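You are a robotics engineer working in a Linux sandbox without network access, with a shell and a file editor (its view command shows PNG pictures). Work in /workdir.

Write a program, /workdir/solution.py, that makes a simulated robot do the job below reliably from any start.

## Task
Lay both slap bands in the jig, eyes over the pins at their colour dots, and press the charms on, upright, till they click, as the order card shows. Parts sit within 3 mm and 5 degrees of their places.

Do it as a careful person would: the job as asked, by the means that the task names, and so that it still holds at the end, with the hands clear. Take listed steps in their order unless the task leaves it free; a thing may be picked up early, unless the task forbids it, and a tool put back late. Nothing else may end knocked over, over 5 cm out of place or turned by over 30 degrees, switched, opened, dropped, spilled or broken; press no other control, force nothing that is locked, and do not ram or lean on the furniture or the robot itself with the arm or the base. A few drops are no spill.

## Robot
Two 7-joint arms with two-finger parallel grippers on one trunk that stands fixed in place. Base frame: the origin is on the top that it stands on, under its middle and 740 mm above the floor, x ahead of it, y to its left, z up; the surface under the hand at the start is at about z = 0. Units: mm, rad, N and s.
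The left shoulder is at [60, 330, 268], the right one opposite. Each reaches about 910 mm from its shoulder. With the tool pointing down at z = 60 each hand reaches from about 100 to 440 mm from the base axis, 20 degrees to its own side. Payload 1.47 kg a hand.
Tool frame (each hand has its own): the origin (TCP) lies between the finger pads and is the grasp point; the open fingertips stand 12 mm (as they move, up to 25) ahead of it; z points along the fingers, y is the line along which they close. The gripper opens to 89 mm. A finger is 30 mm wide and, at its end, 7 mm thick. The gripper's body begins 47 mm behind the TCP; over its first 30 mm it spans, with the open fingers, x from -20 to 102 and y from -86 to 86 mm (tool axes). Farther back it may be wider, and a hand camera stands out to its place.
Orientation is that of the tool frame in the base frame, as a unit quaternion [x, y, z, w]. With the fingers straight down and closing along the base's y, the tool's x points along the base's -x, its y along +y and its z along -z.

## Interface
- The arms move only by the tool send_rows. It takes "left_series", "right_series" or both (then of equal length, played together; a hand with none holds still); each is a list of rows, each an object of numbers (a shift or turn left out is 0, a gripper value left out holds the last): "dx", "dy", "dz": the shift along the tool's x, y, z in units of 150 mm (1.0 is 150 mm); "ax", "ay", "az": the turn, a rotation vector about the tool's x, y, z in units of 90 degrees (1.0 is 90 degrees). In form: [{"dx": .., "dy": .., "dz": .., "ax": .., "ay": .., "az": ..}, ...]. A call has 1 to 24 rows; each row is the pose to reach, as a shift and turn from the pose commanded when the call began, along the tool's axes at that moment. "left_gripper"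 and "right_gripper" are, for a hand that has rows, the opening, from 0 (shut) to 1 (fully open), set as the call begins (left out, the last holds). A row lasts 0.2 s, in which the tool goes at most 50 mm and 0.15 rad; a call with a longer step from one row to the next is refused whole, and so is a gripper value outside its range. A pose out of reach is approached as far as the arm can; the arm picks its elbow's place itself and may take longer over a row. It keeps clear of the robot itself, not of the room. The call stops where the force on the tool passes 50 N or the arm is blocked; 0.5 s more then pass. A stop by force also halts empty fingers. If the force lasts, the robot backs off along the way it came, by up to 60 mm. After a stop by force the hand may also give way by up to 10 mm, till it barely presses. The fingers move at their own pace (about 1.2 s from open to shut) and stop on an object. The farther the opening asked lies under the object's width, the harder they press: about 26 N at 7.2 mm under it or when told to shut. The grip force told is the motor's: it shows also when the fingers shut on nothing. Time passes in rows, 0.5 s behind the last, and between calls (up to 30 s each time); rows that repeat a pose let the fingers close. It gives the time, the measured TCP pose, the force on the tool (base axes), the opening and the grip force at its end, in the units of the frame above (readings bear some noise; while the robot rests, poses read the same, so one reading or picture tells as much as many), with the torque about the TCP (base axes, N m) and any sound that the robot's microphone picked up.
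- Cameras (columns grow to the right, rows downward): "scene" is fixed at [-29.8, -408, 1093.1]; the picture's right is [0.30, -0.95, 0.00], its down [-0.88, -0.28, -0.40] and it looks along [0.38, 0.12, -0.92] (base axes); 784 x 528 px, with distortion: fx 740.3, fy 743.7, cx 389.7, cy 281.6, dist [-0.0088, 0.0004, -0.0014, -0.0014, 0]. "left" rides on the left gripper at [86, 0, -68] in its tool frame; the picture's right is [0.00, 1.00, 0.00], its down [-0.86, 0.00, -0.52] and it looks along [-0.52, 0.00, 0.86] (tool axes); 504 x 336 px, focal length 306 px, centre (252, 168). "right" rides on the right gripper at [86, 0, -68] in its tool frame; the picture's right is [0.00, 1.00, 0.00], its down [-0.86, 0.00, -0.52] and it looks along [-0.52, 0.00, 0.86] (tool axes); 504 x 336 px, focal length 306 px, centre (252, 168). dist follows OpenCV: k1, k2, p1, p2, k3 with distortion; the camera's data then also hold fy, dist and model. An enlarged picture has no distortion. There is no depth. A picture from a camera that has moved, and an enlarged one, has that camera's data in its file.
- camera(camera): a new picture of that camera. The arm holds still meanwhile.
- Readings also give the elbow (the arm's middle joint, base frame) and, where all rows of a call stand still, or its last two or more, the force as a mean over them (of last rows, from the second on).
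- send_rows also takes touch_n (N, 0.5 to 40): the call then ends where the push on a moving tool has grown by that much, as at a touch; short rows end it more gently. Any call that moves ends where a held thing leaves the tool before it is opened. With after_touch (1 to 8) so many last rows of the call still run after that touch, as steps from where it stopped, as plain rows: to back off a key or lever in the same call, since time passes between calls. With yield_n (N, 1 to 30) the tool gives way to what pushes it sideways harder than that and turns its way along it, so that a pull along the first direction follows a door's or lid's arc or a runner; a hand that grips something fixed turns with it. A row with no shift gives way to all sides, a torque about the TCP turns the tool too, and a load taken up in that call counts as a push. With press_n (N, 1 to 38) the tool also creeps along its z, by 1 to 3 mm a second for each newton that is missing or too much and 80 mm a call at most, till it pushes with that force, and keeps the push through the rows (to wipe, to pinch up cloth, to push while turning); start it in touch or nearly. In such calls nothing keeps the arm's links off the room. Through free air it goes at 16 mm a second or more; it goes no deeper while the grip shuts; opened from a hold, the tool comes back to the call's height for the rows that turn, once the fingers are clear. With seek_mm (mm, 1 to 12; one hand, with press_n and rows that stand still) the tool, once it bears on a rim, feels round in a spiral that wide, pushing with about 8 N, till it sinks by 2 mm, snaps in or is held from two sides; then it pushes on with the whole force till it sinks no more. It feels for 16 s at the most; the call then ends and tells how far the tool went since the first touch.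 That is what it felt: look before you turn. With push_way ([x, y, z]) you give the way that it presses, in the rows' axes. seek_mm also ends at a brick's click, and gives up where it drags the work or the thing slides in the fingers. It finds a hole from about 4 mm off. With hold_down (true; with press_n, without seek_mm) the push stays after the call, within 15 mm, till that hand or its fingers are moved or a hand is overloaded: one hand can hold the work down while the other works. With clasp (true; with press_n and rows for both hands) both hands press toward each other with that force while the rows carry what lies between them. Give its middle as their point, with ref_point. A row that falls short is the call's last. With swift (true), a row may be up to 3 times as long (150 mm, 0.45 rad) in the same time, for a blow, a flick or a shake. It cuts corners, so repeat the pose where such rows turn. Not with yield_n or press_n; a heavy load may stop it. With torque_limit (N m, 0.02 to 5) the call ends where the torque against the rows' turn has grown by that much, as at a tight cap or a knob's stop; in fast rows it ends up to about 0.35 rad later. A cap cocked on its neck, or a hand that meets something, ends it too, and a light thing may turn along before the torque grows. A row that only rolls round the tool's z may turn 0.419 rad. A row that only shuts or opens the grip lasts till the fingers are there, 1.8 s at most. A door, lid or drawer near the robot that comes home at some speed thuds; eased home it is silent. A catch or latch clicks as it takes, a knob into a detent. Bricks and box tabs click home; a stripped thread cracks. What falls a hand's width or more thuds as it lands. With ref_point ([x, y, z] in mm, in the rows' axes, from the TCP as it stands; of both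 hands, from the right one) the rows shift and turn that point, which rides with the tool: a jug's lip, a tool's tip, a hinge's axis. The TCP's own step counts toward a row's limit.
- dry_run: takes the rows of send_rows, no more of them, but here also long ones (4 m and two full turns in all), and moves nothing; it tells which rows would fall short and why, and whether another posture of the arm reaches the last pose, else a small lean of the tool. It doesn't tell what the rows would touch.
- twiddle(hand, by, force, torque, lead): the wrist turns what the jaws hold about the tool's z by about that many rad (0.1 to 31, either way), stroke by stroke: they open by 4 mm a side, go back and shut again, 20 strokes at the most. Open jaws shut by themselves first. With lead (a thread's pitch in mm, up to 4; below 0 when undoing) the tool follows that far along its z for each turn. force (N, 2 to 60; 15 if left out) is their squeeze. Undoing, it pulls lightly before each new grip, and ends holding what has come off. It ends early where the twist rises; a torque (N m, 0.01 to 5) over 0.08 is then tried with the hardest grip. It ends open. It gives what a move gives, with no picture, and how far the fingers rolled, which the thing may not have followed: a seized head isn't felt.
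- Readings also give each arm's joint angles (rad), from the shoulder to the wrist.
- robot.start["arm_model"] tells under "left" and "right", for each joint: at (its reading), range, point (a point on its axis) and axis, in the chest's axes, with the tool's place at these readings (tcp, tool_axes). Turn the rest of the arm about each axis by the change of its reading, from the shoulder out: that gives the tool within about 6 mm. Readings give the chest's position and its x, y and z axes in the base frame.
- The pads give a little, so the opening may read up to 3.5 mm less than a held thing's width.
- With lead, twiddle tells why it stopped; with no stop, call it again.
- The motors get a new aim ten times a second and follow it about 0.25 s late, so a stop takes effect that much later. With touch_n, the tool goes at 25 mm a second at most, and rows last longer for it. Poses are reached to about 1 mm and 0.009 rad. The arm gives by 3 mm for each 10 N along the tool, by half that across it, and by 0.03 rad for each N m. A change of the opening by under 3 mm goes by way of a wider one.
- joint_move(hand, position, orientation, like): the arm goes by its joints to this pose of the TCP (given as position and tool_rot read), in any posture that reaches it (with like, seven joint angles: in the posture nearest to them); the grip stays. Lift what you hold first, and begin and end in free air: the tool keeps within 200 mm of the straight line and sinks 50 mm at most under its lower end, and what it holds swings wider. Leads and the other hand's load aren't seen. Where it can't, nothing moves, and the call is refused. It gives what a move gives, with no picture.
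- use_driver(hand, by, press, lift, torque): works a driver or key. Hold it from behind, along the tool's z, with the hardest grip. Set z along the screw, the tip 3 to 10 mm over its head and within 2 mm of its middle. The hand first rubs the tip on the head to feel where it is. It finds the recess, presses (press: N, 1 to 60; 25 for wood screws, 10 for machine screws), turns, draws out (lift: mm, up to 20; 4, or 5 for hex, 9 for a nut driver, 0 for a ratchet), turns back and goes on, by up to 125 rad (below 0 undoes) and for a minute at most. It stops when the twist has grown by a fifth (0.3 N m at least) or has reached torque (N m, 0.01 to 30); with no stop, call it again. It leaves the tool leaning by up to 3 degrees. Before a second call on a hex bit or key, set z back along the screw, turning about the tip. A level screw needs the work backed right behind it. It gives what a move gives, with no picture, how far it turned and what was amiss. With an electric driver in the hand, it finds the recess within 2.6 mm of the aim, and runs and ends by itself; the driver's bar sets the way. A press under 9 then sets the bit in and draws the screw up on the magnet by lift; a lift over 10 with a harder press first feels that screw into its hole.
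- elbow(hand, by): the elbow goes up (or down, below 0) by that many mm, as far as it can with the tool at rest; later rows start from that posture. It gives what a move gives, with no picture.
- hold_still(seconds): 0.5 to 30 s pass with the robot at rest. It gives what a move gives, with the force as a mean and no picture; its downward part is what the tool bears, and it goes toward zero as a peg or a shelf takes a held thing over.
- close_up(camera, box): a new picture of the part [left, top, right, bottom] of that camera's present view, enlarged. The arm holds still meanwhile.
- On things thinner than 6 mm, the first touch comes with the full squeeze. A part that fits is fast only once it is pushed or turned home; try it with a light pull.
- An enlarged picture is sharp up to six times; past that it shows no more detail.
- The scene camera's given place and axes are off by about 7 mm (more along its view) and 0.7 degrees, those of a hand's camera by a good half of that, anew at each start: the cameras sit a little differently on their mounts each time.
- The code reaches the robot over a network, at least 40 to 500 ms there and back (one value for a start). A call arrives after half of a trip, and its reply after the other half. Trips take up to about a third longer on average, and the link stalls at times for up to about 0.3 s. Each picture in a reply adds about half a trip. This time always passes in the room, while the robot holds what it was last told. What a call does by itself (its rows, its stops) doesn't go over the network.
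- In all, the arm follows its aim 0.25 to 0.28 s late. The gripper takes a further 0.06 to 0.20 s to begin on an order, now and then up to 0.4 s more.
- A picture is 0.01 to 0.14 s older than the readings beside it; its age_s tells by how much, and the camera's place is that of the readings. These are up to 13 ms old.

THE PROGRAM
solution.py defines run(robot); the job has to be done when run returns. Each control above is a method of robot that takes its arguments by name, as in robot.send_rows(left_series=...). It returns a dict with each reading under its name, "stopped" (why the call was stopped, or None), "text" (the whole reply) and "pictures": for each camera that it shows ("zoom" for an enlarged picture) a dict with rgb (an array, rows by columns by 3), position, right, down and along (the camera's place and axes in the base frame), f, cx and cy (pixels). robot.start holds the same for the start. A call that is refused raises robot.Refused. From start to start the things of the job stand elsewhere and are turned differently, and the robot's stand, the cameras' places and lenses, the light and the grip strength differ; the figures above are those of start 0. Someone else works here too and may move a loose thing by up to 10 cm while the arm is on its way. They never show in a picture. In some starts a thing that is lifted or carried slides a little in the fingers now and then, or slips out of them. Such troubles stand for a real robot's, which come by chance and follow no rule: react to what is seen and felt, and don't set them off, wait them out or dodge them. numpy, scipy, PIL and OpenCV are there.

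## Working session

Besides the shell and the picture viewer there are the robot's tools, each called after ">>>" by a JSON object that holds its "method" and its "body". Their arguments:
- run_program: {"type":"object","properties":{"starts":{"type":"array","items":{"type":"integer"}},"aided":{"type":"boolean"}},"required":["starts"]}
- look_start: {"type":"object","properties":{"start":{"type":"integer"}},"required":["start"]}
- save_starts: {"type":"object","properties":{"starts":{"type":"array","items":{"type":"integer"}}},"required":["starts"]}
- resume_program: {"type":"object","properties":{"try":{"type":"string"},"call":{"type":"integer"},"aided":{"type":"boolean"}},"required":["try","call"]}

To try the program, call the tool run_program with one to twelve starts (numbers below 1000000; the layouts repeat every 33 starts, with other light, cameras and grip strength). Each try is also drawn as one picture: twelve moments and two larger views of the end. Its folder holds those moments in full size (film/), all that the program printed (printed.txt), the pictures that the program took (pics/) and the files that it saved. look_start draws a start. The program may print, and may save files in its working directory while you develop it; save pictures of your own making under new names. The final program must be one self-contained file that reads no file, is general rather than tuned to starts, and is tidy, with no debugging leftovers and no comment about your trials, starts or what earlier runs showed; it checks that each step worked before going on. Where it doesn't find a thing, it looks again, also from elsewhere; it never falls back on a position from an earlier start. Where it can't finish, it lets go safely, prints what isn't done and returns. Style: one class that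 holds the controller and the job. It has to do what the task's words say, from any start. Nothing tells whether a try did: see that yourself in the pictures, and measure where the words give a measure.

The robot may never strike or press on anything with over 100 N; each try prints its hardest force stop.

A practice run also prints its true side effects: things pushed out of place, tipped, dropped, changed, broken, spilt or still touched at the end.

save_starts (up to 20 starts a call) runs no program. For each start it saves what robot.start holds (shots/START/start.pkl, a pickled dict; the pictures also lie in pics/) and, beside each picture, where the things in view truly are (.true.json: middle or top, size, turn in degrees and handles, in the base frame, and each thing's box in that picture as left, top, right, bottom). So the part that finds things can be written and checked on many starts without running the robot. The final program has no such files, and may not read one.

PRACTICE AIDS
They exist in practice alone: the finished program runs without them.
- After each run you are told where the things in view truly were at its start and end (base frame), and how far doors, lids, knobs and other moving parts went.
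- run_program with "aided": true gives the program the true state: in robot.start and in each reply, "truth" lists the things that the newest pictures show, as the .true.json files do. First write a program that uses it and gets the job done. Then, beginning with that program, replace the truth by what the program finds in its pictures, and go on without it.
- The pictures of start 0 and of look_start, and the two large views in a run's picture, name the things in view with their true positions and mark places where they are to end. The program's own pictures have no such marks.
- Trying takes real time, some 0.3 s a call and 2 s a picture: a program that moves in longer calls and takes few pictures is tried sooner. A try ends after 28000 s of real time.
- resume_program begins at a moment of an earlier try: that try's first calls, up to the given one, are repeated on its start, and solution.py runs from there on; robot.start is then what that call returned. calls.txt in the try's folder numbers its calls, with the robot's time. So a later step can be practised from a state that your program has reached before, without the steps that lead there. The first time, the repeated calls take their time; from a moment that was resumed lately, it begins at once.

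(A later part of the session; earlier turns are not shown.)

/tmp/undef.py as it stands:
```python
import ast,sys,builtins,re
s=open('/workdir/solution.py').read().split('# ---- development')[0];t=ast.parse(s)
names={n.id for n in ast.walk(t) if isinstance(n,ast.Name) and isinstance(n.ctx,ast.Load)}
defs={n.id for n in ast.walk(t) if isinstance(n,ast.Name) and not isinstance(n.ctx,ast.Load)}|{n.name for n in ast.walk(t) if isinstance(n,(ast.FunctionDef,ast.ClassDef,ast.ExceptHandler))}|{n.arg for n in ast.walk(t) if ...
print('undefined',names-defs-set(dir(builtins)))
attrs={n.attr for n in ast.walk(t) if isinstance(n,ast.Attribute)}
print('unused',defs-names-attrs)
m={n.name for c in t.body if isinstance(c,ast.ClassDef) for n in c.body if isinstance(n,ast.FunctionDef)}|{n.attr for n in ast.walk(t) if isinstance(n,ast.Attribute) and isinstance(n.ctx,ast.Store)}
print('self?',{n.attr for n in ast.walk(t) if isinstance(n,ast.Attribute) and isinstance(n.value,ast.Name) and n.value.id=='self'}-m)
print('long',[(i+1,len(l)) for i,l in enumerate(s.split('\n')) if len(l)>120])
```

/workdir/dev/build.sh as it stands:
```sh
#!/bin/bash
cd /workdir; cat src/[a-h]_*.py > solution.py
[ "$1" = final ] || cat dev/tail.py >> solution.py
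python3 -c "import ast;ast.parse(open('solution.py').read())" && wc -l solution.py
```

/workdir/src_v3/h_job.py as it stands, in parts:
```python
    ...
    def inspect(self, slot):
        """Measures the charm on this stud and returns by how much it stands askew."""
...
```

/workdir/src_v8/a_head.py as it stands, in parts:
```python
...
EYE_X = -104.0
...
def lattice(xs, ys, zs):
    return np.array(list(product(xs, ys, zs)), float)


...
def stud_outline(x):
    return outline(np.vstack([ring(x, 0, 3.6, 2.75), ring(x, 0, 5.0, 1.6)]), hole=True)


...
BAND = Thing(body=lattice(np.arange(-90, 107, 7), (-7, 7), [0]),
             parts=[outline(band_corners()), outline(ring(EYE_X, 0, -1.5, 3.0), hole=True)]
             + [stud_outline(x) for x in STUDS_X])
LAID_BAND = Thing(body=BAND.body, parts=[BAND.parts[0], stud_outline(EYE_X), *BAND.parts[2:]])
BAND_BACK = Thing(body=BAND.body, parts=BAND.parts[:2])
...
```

```bash
cd /tmp && python3 - <<'E'
from ed import *
import inspect; print(inspect.signature(sub))
E
cd /workdir; python3 - <<'E'
p='src/a_head.py'; s=open(p).read()
old="LAID_BAND = Thing(body=BAND.body, parts=[BAND.parts[0], stud_outline(EYE_X), *BAND.parts[2:]])"
new="""LAID_BAND = Thing(body=lattice(np.arange(-110, 111, 2), (-9, -6, 6, 9), [0]),
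                  parts=[BAND.parts[0], stud_outline(EYE_X), *BAND.parts[2:]])"""
assert old in s; open(p,'w').write(s.replace(old,new))
E
L=runs/029_start165/log.txt; sed -n 288,304p $L | cut -c1-230; echo ...; sed -n 344,356p $L | cut -c1-230; echo; L=runs/029_start178/log.txt; sed -n 562,592p $L | cut -c1-200
```

```text
(f, a, b, n=1)
#264 t250.7 seat_charm/settle R2 [203.7, -309.2, 60.9] F[0.2, -0.1, 0.3] w20.0  
#265 t252.7 bring_charm/seat_charm R9 [204.5, -308.6, 55.1] F[-0.7, 0.1, 0.2] w20.0 {'touch_n': 4.0} ["stopped in row 7 (right hand): the force on the tool changed by as much as was asked; the commanded pose now lies on the row's 
#266 t254.9 bring_charm/seat_charm R2 [204.1, -308.2, 51.8] F[-0.4, -0.6, 0.5] w20.0 {'press_n': 6.0, 'seek_mm': 3.0} ['the right tool went since the first touch: [-0.3, 0.0, -0.8]', 'heard: snap', 'stopped in row 2 (right hand): 
#267 t256.1 let_go/grip R1 [204.1, -308.2, 51.8] F[-0.9, 0.8, -0.2] w32.0 {'gripper': 0.36} 
#268 t257.4 seat_charm/let_go R4 [204.5, -307.5, 72.3] F[0.3, 0.1, -0.1] w32.0  
#270 t259.9 travel/take_posture R9 [300.4, -495.1, 217.5] F[-0.4, -0.4, 0.1] w32.0  
#271 t270.1 JOINT hover/travel/take_posture right like[-1.2, -0.3, 0.5, 2.4, -3.0, -0.9, 2.5] got[-1.3, -0.1, 0.6, 2.2, -3.1, -1.1, 2.7] 
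#272 dry travel/reachable ["right hand would fall short: row 6 (row 6: the arm would meet the robot's body; short by 6.0 mm and 0.017 rad; another posture of the arm reaches the last pose)"]
#273 dry travel/reachable ["right hand would fall short: row 8 (row 8: the arm would meet the robot's body; short by 16.0 mm and 0.052 rad; another posture of the arm reaches the last pose)"]
#274 dry travel/reachable ["right hand would fall short: row 12 (row 12: the arm would meet the robot's body; short by 11.0 mm and 0.0 rad; another posture of the arm reaches the last pose)"]
Setback: no way to the next pose
#276 t271.4 travel/take_posture R2 [297.0, -496.8, 220.6] F[0.1, -0.9, -0.7] w32.0  
#277 joint_move REFUSED travel/take_posture it found no way there; nothing moved
#278 t281.0 JOINT hover/travel/take_posture right like[-0.0, -0.3, -0.5, 2.4, 3.0, -0.9, -2.5] got[0.1, -0.1, -0.7, 2.2, 3.1, -1.1, -2.6] 
#280 t283.0 hover/travel R7 [202.4, -308.7, 102.4] F[0.1, -0.1, -0.4] w32.0 {'gripper': 0.36} 
#281 pic fasten/find_stud right [0, 0, 504, 336]
   fit find_stud BAND 225.1 -235.1 23.1 y74.33 t0.0 d[ 0.6 -0.4  0.1] s0.51 [1.0, 0.2, 0.0, 0.5, 0.4, 0.6, 0.4, 0.0, 0.0]
...
#311 dry travel/reachable ["right hand would fall short: row 11 (row 11: the arm would meet the robot's body; short by 16.0 mm and 0.157 rad; another posture of the arm reaches the last pose)"]
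#312 dry travel/reachable ["right hand would fall short: row 11 (row 11: the arm would meet the robot's body; short by 4.0 mm and 0.052 rad; another posture of the arm reaches the last pose)"]
#313 dry travel/reachable ["right hand would fall short: row 14 (row 14: the arm would meet the robot's body; short by 17.0 mm and 0.0 rad; another posture of the arm reaches the last pose)"]
#315 t331.0 travel/take_posture R13 [299.7, -494.8, 220.2] F[0.2, 0.1, 0.2] w19.4  
#316 t334.7 JOINT seat_charm/travel/take_posture right like[-1.2, -0.3, 0.5, 2.4, -3.0, -0.9, 2.2] got[-1.4, -0.1, 0.7, 2.2, -3.1, -1.1, 2.3] 
#317 dry travel/reachable ["right hand would fall short: row 7 (row 7: the arm would meet the robot's body; short by 22.0 mm and 0.07 rad; another posture of the arm reaches the last pose)"]
#318 dry travel/reachable ["right hand would fall short: row 9 (row 9: the arm would meet the robot's body; short by 25.0 mm and 0.087 rad; another posture of the arm reaches the last pose)"]
#319 dry travel/reachable ["right hand would fall short: row 12 (row 12: the arm would meet the robot's body; short by 7.0 mm and 0.0 rad; another posture of the arm reaches the last pose)"]
Setback: no way to the next pose
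#321 t337.2 set_down/travel R8 [347.4, -380.0, 49.5] F[0.4, 0.1, -0.4] w19.4  
#322 t339.4 put_aside/set_down R8 [351.8, -379.3, 30.6] F[0.3, -0.2, 0.5] w19.4 {'touch_n': 3.0} 
#323 t340.6 let_go/grip R1 [351.8, -379.3, 30.5] F[0.0, -0.5, 0.0] w31.9 {'gripper': 0.36} 
#324 t342.0 set_down/let_go R4 [351.5, -379.4, 49.8] F[-0.4, -0.6, 0.0] w31.9  

#469 t592.3 hover/travel R20 [276.0, -56.1, 99.8] F[-0.1, 0.0, -0.1] w32.0 {'gripper': 0.36} 
#470 t593.7 hover/travel R4 [281.4, -102.2, 100.4] F[-0.9, 1.1, -0.1] w32.0 {'gripper': 0.36} 
#471 pic bring_charm/measure_charm right [172, 98, 340, 210]
   charm 2 277.2 -103.3 20.0 y135.65 t26.4 s0.987 k1.003 [0.62 0.41]
   plan_charm d2 right p0 cost0.0 RELAY 279.5 -103.2 38.9 y-176.55 t0.0 > 245.5 -146.5 32.3 y44.69 t0.0 cpu0.1
#472 t595.2 bring_charm/take R3 [279.5, -102.8, 52.6] F[-0.1, 0.1, 1.4] w32.0 {'gripper': 0.36} 
#473 t597.1 bring_charm/take R6 [279.5, -103.3, 39.1] F[0.4, 0.8, 1.0] w32.0 {'touch_n': 5.0} 
#474 t598.5 take/grip R1 [279.8, -102.9, 40.5] F[-0.5, -0.8, 4.6] w14.5 {'gripper': 0.13} 
#475 t600.7 take/grip R1 [279.9, -102.8, 41.4] F[-0.6, 0.0, -0.7] w32.3 {'gripper': 0.36} 
Setback: the thing is not in the fingers
#476 t601.9 recover/rise R3 [279.3, -104.0, 99.3] F[0.4, -0.3, 0.2] w32.3  
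#478 t603.6 search/look_down_on R5 [288.9, -103.3, 257.0] F[0.5, 0.5, 0.1] w88.9 {'gripper': 1.0} 
#479 pic search/look_down_on right [0, 0, 504, 336]
#480 pic search/scan right [321, 180, 405, 236]
#481 pic search/scan right [236, 181, 320, 237]
#482 pic search/scan right [211, 110, 298, 168]
   charm 2 280.6 -102.5 11.7 y142.36 t14.7 s0.988 k0.988 [0.7  0.65]
#483 pic search/scan right [219, 0, 317, 65]
Setback: no hand can take this charm to its stud
   plan_charm d2 right p0 cost0.0 RELAY 278.2 -102.5 33.9 y1.17 t0.0 > 245.7 -146.3 34.5 y44.69 t0.0 cpu0.1
#485 t610.9 hover/travel R20 [281.5, -103.3, 125.0] F[-0.6, -0.2, -0.4] w32.0 {'gripper': 0.36} 
#486 t612.5 hover/travel R5 [278.4, -102.3, 97.6] F[-0.6, 0.3, 0.4] w32.0 {'gripper': 0.36} 
#487 pic bring_charm/measure_charm right [172, 105, 340, 217]
   charm 2 279.1 -103.3 13.9 y134.60 t37.4 s0.992 k1.047 [0.43 0.21]
   plan_charm d2 right p0 cost0.0 RELAY 282.2 -103.2 33.9 y-178.90 t0.0 > 245.3 -146.7 34.0 y44.69 t0.0 cpu0.1
#489 t617.6 hover/travel R20 [282.6, -104.0, 101.3] F[0.3, 0.1, 0.7] w32.0 {'gripper': 0.36} 
#490 t618.8 hover/travel R3 [283.1, -103.7, 101.8] F[0.2, -0.1, 0.3] w32.0 {'gripper': 0.36} 
#491 pic bring_charm/measure_charm right [172, 98, 340, 210]
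   charm 2 278.6 -102.4 15.8 y139.57 t26.2 s0.988 k1.025 [0.47 0.12]
   plan_charm d2 right p0 cost0.0 RELAY 280.7 -101.9 34.7 y-169.20 t0.0 > 245.5 -146.5 32.3 y44.69 t0.0 cpu0.1
#492 t620.4 bring_charm/take R3 [280.9, -102.6, 50.0] F[-0.2, -0.8, 0.1] w32.0 {'gripper': 0.36} 
```

```bash
cd /workdir && dev/build.sh && cp solution.py /tmp/sol030.py && python3 /tmp/undef.py
```

```text
2014 solution.py
undefined set()
unused {None, '_', '__init__'}
self? set()
long []
```

>>> {"method": "run_program", "body": {"starts": [210,214,222,223,225,226,228,229,201,205,212,217]}}

```text
start 210: the program ran to its end; ended at 1111 s after 742 calls; force stops 0; side effects: none; picture: runs/030_start210/film.png
truly, at the start (base frame, mm): band jig middle [303.0, -250.0, 14.0], turned -90.0 degrees; slap band middle [180.0, 30.0, 18.0], turned -108.0 degrees; slap band middle [141.0, -526.0, 18.0], turned -116.0 degrees; heart charm middle [478.0, -561.0, 5.0], turned 149.0 degrees; letter m charm middle [453.0, 161.0, 12.0], turned 26.0 degrees; letter a charm middle [523.0, -525.0, 5.0], turned 95.0 degrees; letter m charm middle [490.0, 126.0, 12.0], turned -80.0 degrees; letter a charm middle [297.0, -615.0, 12.0], turned -159.0 degrees; letter n charm middle [468.0, -115.0, 5.0], turned -20.0 degrees; heart charm middle [366.0, -520.0, 12.0], turned -60.0 degrees; star charm middle [370.0, 54.0, 9.0], turned 90.0 degrees; letter b charm middle [196.0, -719.0, 5.0], turned -116.0 degrees; letter r charm middle [484.0, 44.0, 12.0], turned -88.0 degrees; letter a charm middle [309.0, -568.0, 12.0], turned -72.0 degrees; letter v charm middle [386.0, 137.0, 9.0], turned 89.0 degrees; letter o charm middle [239.0, -540.0, 5.0], turned -53.0 degrees
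truly, at the end (base frame, mm): band jig middle [303.0, -250.0, 14.0], turned -90.0 degrees; slap band middle [339.0, -250.0, 22.0], turned -90.0 degrees; slap band middle [267.0, -249.0, 22.0], turned -90.0 degrees; heart charm middle [339.0, -174.0, 28.0], turned -90.0 degrees; letter m charm middle [339.0, -258.0, 28.0], turned -90.0 degrees; letter a charm middle [339.0, -230.0, 28.0], turned -91.0 degrees; letter m charm middle [339.0, -202.0, 28.0], turned -90.0 degrees; letter a charm middle [267.0, -257.0, 28.0], turned -91.0 degrees; letter n charm middle [339.0, -314.0, 28.0], turned -90.0 degrees; heart charm middle [339.0, -342.0, 28.0], turned -89.0 degrees; star charm middle [266.0, -173.0, 28.0], turned -18.0 degrees; letter b charm middle [267.0, -201.0, 28.0], turned -90.0 degrees; letter r charm middle [267.0, -229.0, 28.0], turned -90.0 degrees; letter a charm middle [339.0, -286.0, 28.0], turned -90.0 degrees; letter v charm middle [267.0, -285.0, 28.0], turned -91.0 degrees; letter o charm middle [267.0, -313.0, 28.0], turned -90.0 degrees
Setback: the thing slipped out of the fingers
Setback: what seemed a fallen charm is none
Both bands are laid and all charms are on.
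real 1117 sim 1110.9

start 214: the program ran to its end; ended at 896 s after 815 calls; force stops 0; side effects: none; picture: runs/030_start214/film.png
truly, at the start (base frame, mm): band jig middle [283.0, 221.0, 14.0], turned 7.0 degrees; slap band middle [222.0, 488.0, 18.0], turned -93.0 degrees; slap band middle [195.0, -53.0, 18.0], turned -90.0 degrees; heart charm middle [489.0, -222.0, 5.0], turned -105.0 degrees; letter m charm middle [470.0, 630.0, 5.0], turned 98.0 degrees; letter a charm middle [466.0, -63.0, 5.0], turned 106.0 degrees; letter m charm middle [509.0, 530.0, 5.0], turned 149.0 degrees; letter a charm middle [290.0, -119.0, 9.0], turned 5.0 degrees; letter n charm middle [408.0, 453.0, 12.0], turned 71.0 degrees; heart charm middle [514.0, 0.0, 5.0], turned 172.0 degrees; star charm middle [315.0, 563.0, 12.0], turned -55.0 degrees; letter b charm middle [273.0, -277.0, 5.0], turned 106.0 degrees; letter r charm middle [370.0, 568.0, 12.0], turned -40.0 degrees; letter a charm middle [325.0, -50.0, 12.0], turned -68.0 degrees; letter v charm middle [281.0, 573.0, 10.0], turned -132.0 degrees; letter o charm middle [290.0, 5.0, 9.0], turned 120.0 degrees
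truly, at the end (base frame, mm): band jig middle [283.0, 221.0, 14.0], turned 7.0 degrees; slap band middle [279.0, 256.0, 22.0], turned 7.0 degrees; slap band middle [288.0, 186.0, 22.0], turned 7.0 degrees; heart charm middle [370.0, 268.0, 28.0], turned 7.0 degrees; letter m charm middle [287.0, 257.0, 28.0], turned 7.0 degrees; letter a charm middle [296.0, 187.0, 28.0], turned 8.0 degrees; letter m charm middle [231.0, 250.0, 28.0], turned 7.0 degrees; letter a charm middle [315.0, 261.0, 28.0], turned 7.0 degrees; letter n charm middle [342.0, 264.0, 28.0], turned 6.0 degrees; heart charm middle [204.0, 247.0, 28.0], turned 7.0 degrees; star charm middle [213.0, 176.0, 28.0], turned -137.0 degrees; letter b charm middle [240.0, 180.0, 28.0], turned 7.0 degrees; letter r charm middle [268.0, 183.0, 28.0], turned 8.0 degrees; letter a charm middle [259.0, 254.0, 28.0], turned 8.0 degrees; letter v charm middle [324.0, 190.0, 28.0], turned 7.0 degrees; letter o charm middle [351.0, 194.0, 28.0], turned 6.0 degrees
Setback: the thing is not in the fingers
Setback: the move ended early: stopped in row 5 (left hand): the arm was blocked (hand on the other arm); the 
Setback: the place was not free
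While recovering: the place was not free
While recovering: the place was not free
While recovering: the place was not free
While recovering: the thing slipped out of the fingers
Both bands are laid and all charms are on.
real 1054 sim 896.1

start 222: the program ran to its end; ended at 909 s after 1232 calls; force stops 0; side effects: none; picture: runs/030_start222/film.png
truly, at the start (base frame, mm): band jig middle [323.0, -167.0, 14.0], turned -19.0 degrees; slap band middle [192.0, 132.0, 18.0], turned -52.0 degrees; slap band middle [198.0, -452.0, 18.0], turned -113.0 degrees; heart charm middle [501.0, -545.0, 5.0], turned -163.0 degrees; letter m charm middle [437.0, 200.0, 5.0], turned 70.0 degrees; letter a charm middle [477.0, -491.0, 5.0], turned -173.0 degrees; letter m charm middle [384.0, 212.0, 12.0], turned 170.0 degrees; letter a charm middle [290.0, -497.0, 9.0], turned -151.0 degrees; letter n charm middle [400.0, 10.0, 12.0], turned -115.0 degrees; heart charm middle [453.0, -448.0, 5.0], turned 50.0 degrees; star charm middle [321.0, 130.0, 12.0], turned -58.0 degrees; letter b charm middle [398.0, -650.0, 5.0], turned 172.0 degrees; letter r charm middle [467.0, 31.0, 5.0], turned 74.0 degrees; letter a charm middle [325.0, -450.0, 12.0], turned -68.0 degrees; letter v charm middle [327.0, 208.0, 12.0], turned -11.0 degrees; letter o charm middle [358.0, -413.0, 12.0], turned -89.0 degrees
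truly, at the end (base frame, mm): band jig middle [323.0, -167.0, 14.0], turned -19.0 degrees; slap band middle [335.0, -134.0, 22.0], turned -19.0 degrees; slap band middle [311.0, -201.0, 22.0], turned -19.0 degrees; heart charm middle [515.0, -58.0, 10.0], turned -92.0 degrees; letter m charm middle [290.0, -118.0, 28.0], turned -19.0 degrees; letter a charm middle [316.0, -127.0, 28.0], turned -19.0 degrees; letter m charm middle [343.0, -136.0, 28.0], turned -19.0 degrees; letter a charm middle [369.0, -146.0, 28.0], turned -19.0 degrees; letter n charm middle [396.0, -155.0, 28.0], turned 161.0 degrees; heart charm middle [264.0, -108.0, 28.0], turned -20.0 degrees; star charm middle [397.0, -231.0, 28.0], turned -91.0 degrees; letter b charm middle [265.0, -185.0, 28.0], turned -19.0 degrees; letter r charm middle [292.0, -194.0, 28.0], turned -19.0 degrees; letter a charm middle [318.0, -203.0, 28.0], turned -20.0 degrees; letter v charm middle [345.0, -213.0, 28.0], turned -19.0 degrees; letter o charm middle [371.0, -222.0, 28.0], turned -20.0 degrees
Setback: the thing slipped out of the fingers
Setback: what seemed a fallen charm is none
Not done: charm 7 of band 1
real 1354 sim 909.1

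start 223: the program ran to its end; ended at 1158 s after 900 calls; force stops 0; side effects: none; picture: runs/030_start223/film.png
truly, at the start (base frame, mm): band jig middle [253.0, -141.0, 14.0], turned 166.0 degrees; slap band middle [191.0, 163.0, 18.0], turned -109.0 degrees; slap band middle [163.0, -457.0, 18.0], turned -100.0 degrees; heart charm middle [501.0, -570.0, 5.0], turned 22.0 degrees; letter m charm middle [405.0, 316.0, 5.0], turned -12.0 degrees; letter a charm middle [509.0, -501.0, 5.0], turned 159.0 degrees; letter m charm middle [408.0, 203.0, 12.0], turned -71.0 degrees; letter a charm middle [326.0, -501.0, 12.0], turned -72.0 degrees; letter n charm middle [440.0, 29.0, 5.0], turned 48.0 degrees; heart charm middle [473.0, -390.0, 5.0], turned 60.0 degrees; star charm middle [287.0, 116.0, 8.0], turned -63.0 degrees; letter b charm middle [226.0, -609.0, 5.0], turned -92.0 degrees; letter r charm middle [399.0, 143.0, 12.0], turned 50.0 degrees; letter a charm middle [325.0, -450.0, 12.0], turned -68.0 degrees; letter v charm middle [340.0, 232.0, 12.0], turned -165.0 degrees; letter o charm middle [290.0, -400.0, 9.0], turned 133.0 degrees
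truly, at the end (base frame, mm): band jig middle [253.0, -141.0, 14.0], turned 166.0 degrees; slap band middle [353.0, -17.0, 2.0], turned 10.0 degrees; slap band middle [261.0, -105.0, 22.0], turned 166.0 degrees; heart charm middle [278.0, -30.0, 8.0], turned 10.0 degrees; letter m charm middle [306.0, -25.0, 8.0], turned 10.0 degrees; letter a charm middle [388.0, -11.0, 8.0], turned 10.0 degrees; letter m charm middle [361.0, -15.0, 8.0], turned 10.0 degrees; letter a charm middle [333.0, -20.0, 8.0], turned 9.0 degrees; letter n charm middle [416.0, -6.0, 8.0], turned -170.0 degrees; heart charm middle [443.0, -1.0, 8.0], turned 11.0 degrees; star charm middle [172.0, -84.0, 28.0], turned 95.0 degrees; letter b charm middle [308.0, -117.0, 28.0], turned 167.0 degrees; letter r charm middle [281.0, -110.0, 28.0], turned 166.0 degrees; letter a charm middle [253.0, -103.0, 28.0], turned 167.0 degrees; letter v charm middle [226.0, -97.0, 28.0], turned 164.0 degrees; letter o charm middle [199.0, -90.0, 28.0], turned -12.0 degrees
Setback: the thing slipped out of the fingers
Setback: the charm has shifted in the fingers
While recovering: the thing slipped out of the fingers
Setback: what seemed a fallen charm is none
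Setback: the thing slipped out of the fingers
Setback: the thing slipped out of the fingers
Setback: a band was not found
Setback: a band was not found
Setback: a band was not found
Not done: band 1
real 1211 sim 1158.0

start 225: the program ran to its end; ended at 709 s after 613 calls; force stops 0; side effects: none; picture: runs/030_start225/film.png
truly, at the start (base frame, mm): band jig middle [292.0, -180.0, 14.0], turned 19.0 degrees; slap band middle [222.0, 177.0, 18.0], turned -90.0 degrees; slap band middle [195.0, -449.0, 18.0], turned -115.0 degrees; heart charm middle [539.0, -527.0, 5.0], turned 98.0 degrees; letter m charm middle [549.0, 170.0, 5.0], turned 71.0 degrees; letter a charm middle [376.0, -519.0, 12.0], turned -28.0 degrees; letter m charm middle [457.0, 203.0, 5.0], turned 114.0 degrees; letter a charm middle [301.0, -513.0, 12.0], turned -171.0 degrees; letter n charm middle [371.0, -27.0, 5.0], turned 88.0 degrees; heart charm middle [464.0, -325.0, 5.0], turned 30.0 degrees; star charm middle [353.0, 151.0, 12.0], turned 21.0 degrees; letter b charm middle [450.0, -512.0, 5.0], turned -148.0 degrees; letter r charm middle [463.0, 88.0, 5.0], turned -163.0 degrees; letter a charm middle [289.0, -454.0, 12.0], turned 154.0 degrees; letter v charm middle [299.0, 204.0, 12.0], turned -32.0 degrees; letter o charm middle [318.0, -417.0, 12.0], turned -43.0 degrees
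truly, at the end (base frame, mm): band jig middle [292.0, -180.0, 14.0], turned 19.0 degrees; slap band middle [281.0, -145.0, 22.0], turned 19.0 degrees; slap band middle [304.0, -214.0, 22.0], turned 19.0 degrees; heart charm middle [209.0, -170.0, 28.0], turned 20.0 degrees; letter m charm middle [288.0, -143.0, 28.0], turned 20.0 degrees; letter a charm middle [262.0, -152.0, 28.0], turned 19.0 degrees; letter m charm middle [235.0, -161.0, 28.0], turned 19.0 degrees; letter a charm middle [315.0, -134.0, 28.0], turned 20.0 degrees; letter n charm middle [341.0, -125.0, 28.0], turned 19.0 degrees; heart charm middle [368.0, -115.0, 28.0], turned 19.0 degrees; star charm middle [391.0, -184.0, 28.0], turned 19.0 degrees; letter b charm middle [259.0, -230.0, 28.0], turned 20.0 degrees; letter r charm middle [285.0, -221.0, 28.0], turned 19.0 degrees; letter a charm middle [311.0, -212.0, 28.0], turned 19.0 degrees; letter v charm middle [338.0, -203.0, 28.0], turned 18.0 degrees; letter o charm middle [364.0, -194.0, 28.0], turned 17.0 degrees

Both bands are laid and all charms are on.
real 813 sim 708.9

start 226: the program ran to its end; ended at 876 s after 627 calls; force stops 0; side effects: none; picture: runs/030_start226/film.png
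truly, at the start (base frame, mm): band jig middle [330.0, -233.0, 14.0], turned 145.0 degrees; slap band middle [121.0, -74.0, 18.0], turned -85.0 degrees; slap band middle [171.0, -566.0, 18.0], turned -59.0 degrees; heart charm middle [373.0, -690.0, 5.0], turned 4.0 degrees; letter m charm middle [292.0, 224.0, 5.0], turned -158.0 degrees; letter a charm middle [420.0, -568.0, 9.0], turned -140.0 degrees; letter m charm middle [570.0, -6.0, 5.0], turned 100.0 degrees; letter a charm middle [316.0, -603.0, 12.0], turned 140.0 degrees; letter n charm middle [467.0, -13.0, 5.0], turned -93.0 degrees; heart charm middle [423.0, -467.0, 10.0], turned -2.0 degrees; star charm middle [291.0, 50.0, 10.0], turned 42.0 degrees; letter b charm middle [297.0, -714.0, 5.0], turned 94.0 degrees; letter r charm middle [380.0, 50.0, 12.0], turned -44.0 degrees; letter v charm middle [363.0, 156.0, 12.0], turned -52.0 degrees; letter o charm middle [312.0, -474.0, 12.0], turned 32.0 degrees; star charm middle [326.0, -1.0, 12.0], turned -100.0 degrees
truly, at the end (base frame, mm): band jig middle [330.0, -233.0, 14.0], turned 145.0 degrees; slap band middle [310.0, -263.0, 22.0], turned 145.0 degrees; slap band middle [351.0, -204.0, 22.0], turned 145.0 degrees; heart charm middle [372.0, -306.0, 28.0], turned 146.0 degrees; letter m charm middle [349.0, -290.0, 28.0], turned 145.0 degrees; letter a charm middle [326.0, -274.0, 28.0], turned 145.0 degrees; letter m charm middle [303.0, -258.0, 28.0], turned 145.0 degrees; letter a charm middle [281.0, -242.0, 28.0], turned 145.0 degrees; letter n charm middle [258.0, -226.0, 28.0], turned -35.0 degrees; heart charm middle [235.0, -210.0, 28.0], turned 146.0 degrees; star charm middle [276.0, -151.0, 28.0], turned 145.0 degrees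; letter b charm middle [391.0, -231.0, 28.0], turned 145.0 degrees; letter r charm middle [368.0, -215.0, 28.0], turned 147.0 degrees; letter a charm middle [345.0, -199.0, 28.0], turned 146.0 degrees; letter v charm middle [322.0, -183.0, 28.0], turned 146.0 degrees; letter o charm middle [299.0, -167.0, 28.0], turned 145.0 degrees

Both bands are laid and all charms are on.
real 918 sim 875.4

start 228: the program ran to its end; ended at 763 s after 601 calls; force stops 0; side effects: none; picture: runs/030_start228/film.png
truly, at the start (base frame, mm): band jig middle [260.0, -143.0, 14.0], turned 144.0 degrees; slap band middle [208.0, 186.0, 18.0], turned -81.0 degrees; slap band middle [182.0, -467.0, 18.0], turned -117.0 degrees; heart charm middle [501.0, -583.0, 5.0], turned -54.0 degrees; letter m charm middle [560.0, 206.0, 5.0], turned 147.0 degrees; letter a charm middle [571.0, -516.0, 5.0], turned -84.0 degrees; letter m charm middle [539.0, 164.0, 5.0], turned 170.0 degrees; letter a charm middle [328.0, -507.0, 12.0], turned -71.0 degrees; letter n charm middle [455.0, -76.0, 5.0], turned 56.0 degrees; heart charm middle [468.0, -346.0, 5.0], turned 23.0 degrees; star charm middle [314.0, 133.0, 12.0], turned 72.0 degrees; letter b charm middle [423.0, -636.0, 5.0], turned 143.0 degrees; letter r charm middle [442.0, 101.0, 5.0], turned 82.0 degrees; letter a charm middle [280.0, -490.0, 5.0], turned -101.0 degrees; letter v charm middle [326.0, 202.0, 12.0], turned -64.0 degrees; letter o charm middle [291.0, -419.0, 10.0], turned -136.0 degrees
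truly, at the end (base frame, mm): band jig middle [260.0, -143.0, 14.0], turned 144.0 degrees; slap band middle [239.0, -172.0, 22.0], turned 144.0 degrees; slap band middle [282.0, -114.0, 22.0], turned 144.0 degrees; heart charm middle [165.0, -118.0, 28.0], turned 144.0 degrees; letter m charm middle [233.0, -167.0, 28.0], turned 144.0 degrees; letter a charm middle [275.0, -109.0, 28.0], turned 144.0 degrees; letter m charm middle [278.0, -200.0, 28.0], turned 144.0 degrees; letter a charm middle [210.0, -151.0, 28.0], turned 144.0 degrees; letter n charm middle [188.0, -134.0, 28.0], turned 144.0 degrees; heart charm middle [301.0, -217.0, 28.0], turned 144.0 degrees; star charm middle [207.0, -60.0, 28.0], turned 72.0 degrees; letter b charm middle [320.0, -142.0, 28.0], turned 144.0 degrees; letter r charm middle [298.0, -126.0, 28.0], turned 145.0 degrees; letter a charm middle [256.0, -184.0, 28.0], turned 144.0 degrees; letter v charm middle [252.0, -93.0, 28.0], turned 145.0 degrees; letter o charm middle [230.0, -76.0, 28.0], turned 143.0 degrees

Both bands are laid and all charms are on.
real 860 sim 763.1

start 229: the program ran to its end; ended at 951 s after 840 calls; force stops 0; side effects: none; picture: runs/030_start229/film.png
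truly, at the start (base frame, mm): band jig middle [309.0, 239.0, 14.0], turned 21.0 degrees; slap band middle [134.0, 525.0, 18.0], turned -101.0 degrees; slap band middle [182.0, -69.0, 18.0], turned -93.0 degrees; heart charm middle [387.0, -241.0, 5.0], turned -12.0 degrees; letter m charm middle [482.0, 708.0, 5.0], turned 108.0 degrees; letter a charm middle [542.0, -67.0, 5.0], turned -173.0 degrees; letter m charm middle [458.0, 615.0, 5.0], turned 171.0 degrees; letter a charm middle [362.0, -110.0, 12.0], turned 99.0 degrees; letter n charm middle [463.0, 415.0, 5.0], turned -163.0 degrees; heart charm middle [518.0, 32.0, 5.0], turned 161.0 degrees; star charm middle [290.0, 545.0, 9.0], turned -100.0 degrees; letter b charm middle [428.0, -238.0, 5.0], turned -158.0 degrees; letter r charm middle [380.0, 550.0, 12.0], turned -44.0 degrees; letter a charm middle [296.0, -81.0, 12.0], turned 2.0 degrees; letter v charm middle [317.0, 625.0, 12.0], turned -143.0 degrees; letter o charm middle [286.0, 12.0, 8.0], turned -56.0 degrees
truly, at the end (base frame, mm): band jig middle [309.0, 239.0, 14.0], turned 21.0 degrees; slap band middle [296.0, 273.0, 22.0], turned 21.0 degrees; slap band middle [322.0, 205.0, 22.0], turned 21.0 degrees; heart charm middle [382.0, 306.0, 28.0], turned 21.0 degrees; letter m charm middle [252.0, 256.0, 28.0], turned 21.0 degrees; letter a charm middle [278.0, 266.0, 28.0], turned 21.0 degrees; letter m charm middle [304.0, 276.0, 28.0], turned 21.0 degrees; letter a charm middle [330.0, 286.0, 28.0], turned 19.0 degrees; letter n charm middle [356.0, 296.0, 28.0], turned -159.0 degrees; heart charm middle [225.0, 246.0, 28.0], turned 20.0 degrees; star charm middle [408.0, 237.0, 28.0], turned 93.0 degrees; letter b charm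 middle [277.0, 188.0, 28.0], turned 21.0 degrees; letter r charm middle [303.0, 198.0, 28.0], turned 22.0 degrees; letter a charm middle [329.0, 208.0, 28.0], turned 21.0 degrees; letter v charm middle [355.0, 218.0, 28.0], turned 22.0 degrees; letter o charm middle [381.0, 228.0, 28.0], turned 23.0 degrees
back: the thing slipped out of the fingers
Setback: a charm is no longer where it was seen
Setback: the thing is not in the fingers
Setback: the fingers came down on something
Setback: the fingers came down on something
Setback: the fingers came down on something
Setback: the fingers came down on something
Setback: the fingers came down on something
Setback: no hand can take this charm to its stud
Both bands are laid and all charms are on.
real 1056 sim 950.8

start 201: the program ran to its end; ended at 704 s after 656 calls; force stops 0; side effects: none; picture: runs/030_start201/film.png
truly, at the start (base frame, mm): band jig middle [321.0, 292.0, 14.0], turned -173.0 degrees; slap band middle [169.0, 520.0, 18.0], turned -79.0 degrees; slap band middle [172.0, -1.0, 18.0], turned -125.0 degrees; heart charm middle [441.0, -155.0, 5.0], turned -1.0 degrees; letter m charm middle [488.0, 658.0, 5.0], turned -40.0 degrees; letter a charm middle [375.0, -102.0, 12.0], turned -27.0 degrees; letter m charm middle [337.0, 699.0, 5.0], turned -160.0 degrees; letter a charm middle [311.0, -134.0, 12.0], turned 121.0 degrees; letter n charm middle [458.0, 458.0, 5.0], turned -155.0 degrees; heart charm middle [553.0, 36.0, 5.0], turned -38.0 degrees; star charm middle [316.0, 531.0, 12.0], turned -58.0 degrees; letter b charm middle [327.0, -220.0, 5.0], turned -122.0 degrees; letter r charm middle [452.0, 519.0, 5.0], turned 138.0 degrees; letter a charm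 middle [317.0, -54.0, 12.0], turned -66.0 degrees; letter v charm middle [287.0, 596.0, 12.0], turned 53.0 degrees; letter o charm middle [289.0, -1.0, 12.0], turned -87.0 degrees
truly, at the end (base frame, mm): band jig middle [321.0, 292.0, 14.0], turned -173.0 degrees; slap band middle [326.0, 257.0, 22.0], turned -173.0 degrees; slap band middle [317.0, 329.0, 22.0], turned -173.0 degrees; heart charm middle [402.0, 267.0, 28.0], turned -172.0 degrees; letter m charm middle [318.0, 256.0, 28.0], turned -173.0 degrees; letter a charm middle [290.0, 253.0, 28.0], turned -172.0 degrees; letter m charm middle [374.0, 263.0, 28.0], turned -173.0 degrees; letter a charm middle [309.0, 327.0, 28.0], turned -174.0 degrees; letter n charm middle [263.0, 249.0, 28.0], turned -173.0 degrees; heart charm middle [235.0, 246.0, 28.0], turned -173.0 degrees; star charm middle [392.0, 338.0, 28.0], turned -101.0 degrees; letter b charm middle [365.0, 335.0, 28.0], turned -173.0 degrees; letter r charm middle [337.0, 331.0, 28.0], turned -173.0 degrees; letter a charm middle [346.0, 260.0, 28.0], turned -174.0 degrees; letter v charm middle [281.0, 324.0, 28.0], turned -174.0 degrees; letter o charm middle [254.0, 320.0, 28.0], turned 8.0 degrees
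Setback: the thing is not in the fingers
Both bands are laid and all charms are on.
real 833 sim 703.6

start 205: the program ran to its end; ended at 1008 s after 647 calls; force stops 0; side effects: none; picture: runs/030_start205/film.png
truly, at the start (base frame, mm): band jig middle [283.0, -216.0, 14.0], turned -162.0 degrees; slap band middle [205.0, 64.0, 18.0], turned -105.0 degrees; heart charm middle [406.0, -644.0, 12.0], turned 132.0 degrees; letter m charm middle [481.0, 83.0, 5.0], turned -97.0 degrees; letter a charm middle [381.0, -601.0, 12.0], turned -30.0 degrees; letter m charm middle [401.0, 145.0, 12.0], turned 120.0 degrees; letter a charm middle [290.0, -613.0, 9.0], turned -120.0 degrees; letter n charm middle [455.0, -5.0, 5.0], turned 46.0 degrees; heart charm middle [472.0, -430.0, 5.0], turned 8.0 degrees; star charm middle [325.0, 50.0, 12.0], turned -59.0 degrees; letter r charm middle [522.0, 27.0, 5.0], turned 36.0 degrees; letter a charm middle [325.0, -550.0, 12.0], turned -68.0 degrees; letter v charm middle [326.0, 102.0, 12.0], turned -64.0 degrees; letter o charm middle [339.0, -488.0, 12.0], turned -134.0 degrees; star charm middle [303.0, -62.0, 12.0], turned -32.0 degrees; letter p charm middle [381.0, -1.0, 12.0], turned -37.0 degrees
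truly, at the end (base frame, mm): band jig middle [281.0, -215.0, 14.0], turned -162.0 degrees; slap band middle [293.0, -249.0, 22.0], turned -162.0 degrees; slap band middle [269.0, -180.0, 22.0], turned -162.0 degrees; heart charm middle [365.0, -226.0, 28.0], turned -162.0 degrees; letter m charm middle [285.0, -252.0, 28.0], turned -162.0 degrees; letter a charm middle [312.0, -243.0, 28.0], turned -163.0 degrees; letter m charm middle [338.0, -235.0, 28.0], turned -162.0 degrees; letter a charm middle [262.0, -183.0, 28.0], turned -162.0 degrees; letter n charm middle [232.0, -269.0, 28.0], turned 18.0 degrees; heart charm middle [205.0, -277.0, 28.0], turned -162.0 degrees; star charm middle [342.0, -157.0, 28.0], turned -90.0 degrees; letter b charm middle [315.0, -166.0, 28.0], turned -162.0 degrees; letter r charm middle [288.0, -174.0, 28.0], turned -162.0 degrees; letter a charm middle [258.0, -260.0, 28.0], turned -163.0 degrees; letter v charm middle [235.0, -191.0, 28.0], turned -164.0 degrees; letter o charm middle [209.0, -200.0, 28.0], turned 19.0 degrees

Both bands are laid and all charms are on.
real 1043 sim 1007.8

start 212: the program ran to its end; ended at 758 s after 660 calls; force stops 0; side effects: none; picture: runs/030_start212/film.png
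truly, at the start (base frame, mm): band jig middle [274.0, -243.0, 14.0], turned -171.0 degrees; slap band middle [147.0, -16.0, 18.0], turned -84.0 degrees; slap band middle [119.0, -529.0, 18.0], turned -62.0 degrees; heart charm middle [460.0, -584.0, 5.0], turned -40.0 degrees; letter m charm middle [559.0, 125.0, 5.0], turned 95.0 degrees; letter a charm middle [383.0, -601.0, 12.0], turned -159.0 degrees; letter m charm middle [379.0, 220.0, 12.0], turned -160.0 degrees; letter a charm middle [312.0, -587.0, 12.0], turned -78.0 degrees; heart charm middle [473.0, -539.0, 5.0], turned -77.0 degrees; letter b charm middle [362.0, -714.0, 5.0], turned -42.0 degrees; letter r charm middle [481.0, 72.0, 5.0], turned -91.0 degrees; letter a charm middle [317.0, -537.0, 12.0], turned -74.0 degrees; letter o charm middle [325.0, -465.0, 12.0], turned 120.0 degrees; beading board middle [344.0, 98.0, 4.0], turned -87.0 degrees; band rest middle [119.0, -529.0, 8.0], turned -62.0 degrees; bead dish middle [348.0, -828.0, 20.0], turned -90.0 degrees
truly, at the end (base frame, mm): band jig middle [274.0, -243.0, 14.0], turned -171.0 degrees; slap band middle [279.0, -279.0, 22.0], turned -171.0 degrees; slap band middle [268.0, -208.0, 22.0], turned -171.0 degrees; letter m charm middle [271.0, -280.0, 28.0], turned -171.0 degrees; letter a charm middle [260.0, -209.0, 28.0], turned -171.0 degrees; letter a charm middle [299.0, -276.0, 28.0], turned -172.0 degrees; letter n charm middle [216.0, -289.0, 28.0], turned -171.0 degrees; letter r charm middle [288.0, -205.0, 28.0], turned -171.0 degrees; letter a charm middle [244.0, -284.0, 28.0], turned -172.0 degrees; letter v charm middle [233.0, -213.0, 28.0], turned -170.0 degrees; letter o charm middle [205.0, -218.0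, 28.0], turned 7.0 degrees; star charm middle [177.0, -222.0, 28.0], turned 116.0 degrees; band rest middle [119.0, -529.0, 8.0], turned -62.0 degrees; bead dish middle [348.0, -828.0, 20.0], turned -90.0 degrees; beading board middle [345.0, -539.0, 4.0], turned -96.0 degrees
Setback: the thing is not in the fingers
Both bands are laid and all charms are on.
real 871 sim 757.5

start 217: the program ran to its end; ended at 441 s after 423 calls; force stops 0; side effects: none; picture: runs/030_start217/film.png
truly, at the start (base frame, mm): band jig middle [307.0, -114.0, 14.0], turned -178.0 degrees; slap band middle [236.0, 296.0, 18.0], turned -85.0 degrees; slap band middle [200.0, -369.0, 18.0], turned -101.0 degrees; heart charm middle [525.0, -443.0, 5.0], turned 136.0 degrees; star charm middle [329.0, 239.0, 12.0], turned -44.0 degrees; letter r charm middle [523.0, 244.0, 5.0], turned 5.0 degrees; order card middle [622.0, -22.0, 133.0], turned -86.0 degrees; letter e charm middle [407.0, -264.0, 12.0], turned -67.0 degrees; letter p charm middle [381.0, 199.0, 12.0], turned -37.0 degrees; beading board middle [358.0, -357.0, 4.0], turned -103.0 degrees; beading board middle [353.0, 250.0, 4.0], turned -90.0 degrees; band rest middle [200.0, -369.0, 8.0], turned -101.0 degrees; bead dish middle [568.0, -634.0, 20.0], turned -90.0 degrees; band rest middle [236.0, 296.0, 8.0], turned -85.0 degrees; bead dish middle [348.0, -628.0, 20.0], turned -90.0 degrees
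truly, at the end (base frame, mm): band jig middle [307.0, -114.0, 14.0], turned -178.0 degrees; slap band middle [308.0, -150.0, 22.0], turned -178.0 degrees; slap band middle [200.0, -369.0, 18.0], turned -101.0 degrees; heart charm middle [216.0, -153.0, 28.0], turned -179.0 degrees; letter m charm middle [300.0, -151.0, 28.0], turned -178.0 degrees; letter n charm middle [244.0, -152.0, 28.0], turned 2.0 degrees; star charm middle [329.0, 239.0, 12.0], turned -44.0 degrees; letter r charm middle [523.0, 244.0, 5.0], turned 5.0 degrees; letter a charm middle [272.0, -152.0, 28.0], turned -178.0 degrees; letter o charm middle [343.0, -300.0, 12.0], turned -58.0 degrees; bead dish middle [348.0, -628.0, 20.0], turned -90.0 degrees; bead dish middle [308.0, 516.0, 20.0], turned -90.0 degrees; bead dish middle [328.0, -934.0, 20.0], turned -90.0 degrees
d reaches both the band and its lane
Setback: no hand reaches both the band and its lane
Setback: no hand reaches both the band and its lane
Setback: no hand reaches both the band and its lane
Setback: no hand reaches both the band and its lane
Setback: no hand reaches both the band and its lane
Setback: no hand reaches both the band and its lane
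Setback: no hand reaches both the band and its lane
Not done: band 2, charm 1 of band 2, charm 2 of band 2, charm 3 of band 2, charm 4 of band 2, charm 5 of band 2, charm 6 of band 2, charm 7 of band 2
real 527 sim 440.5
```

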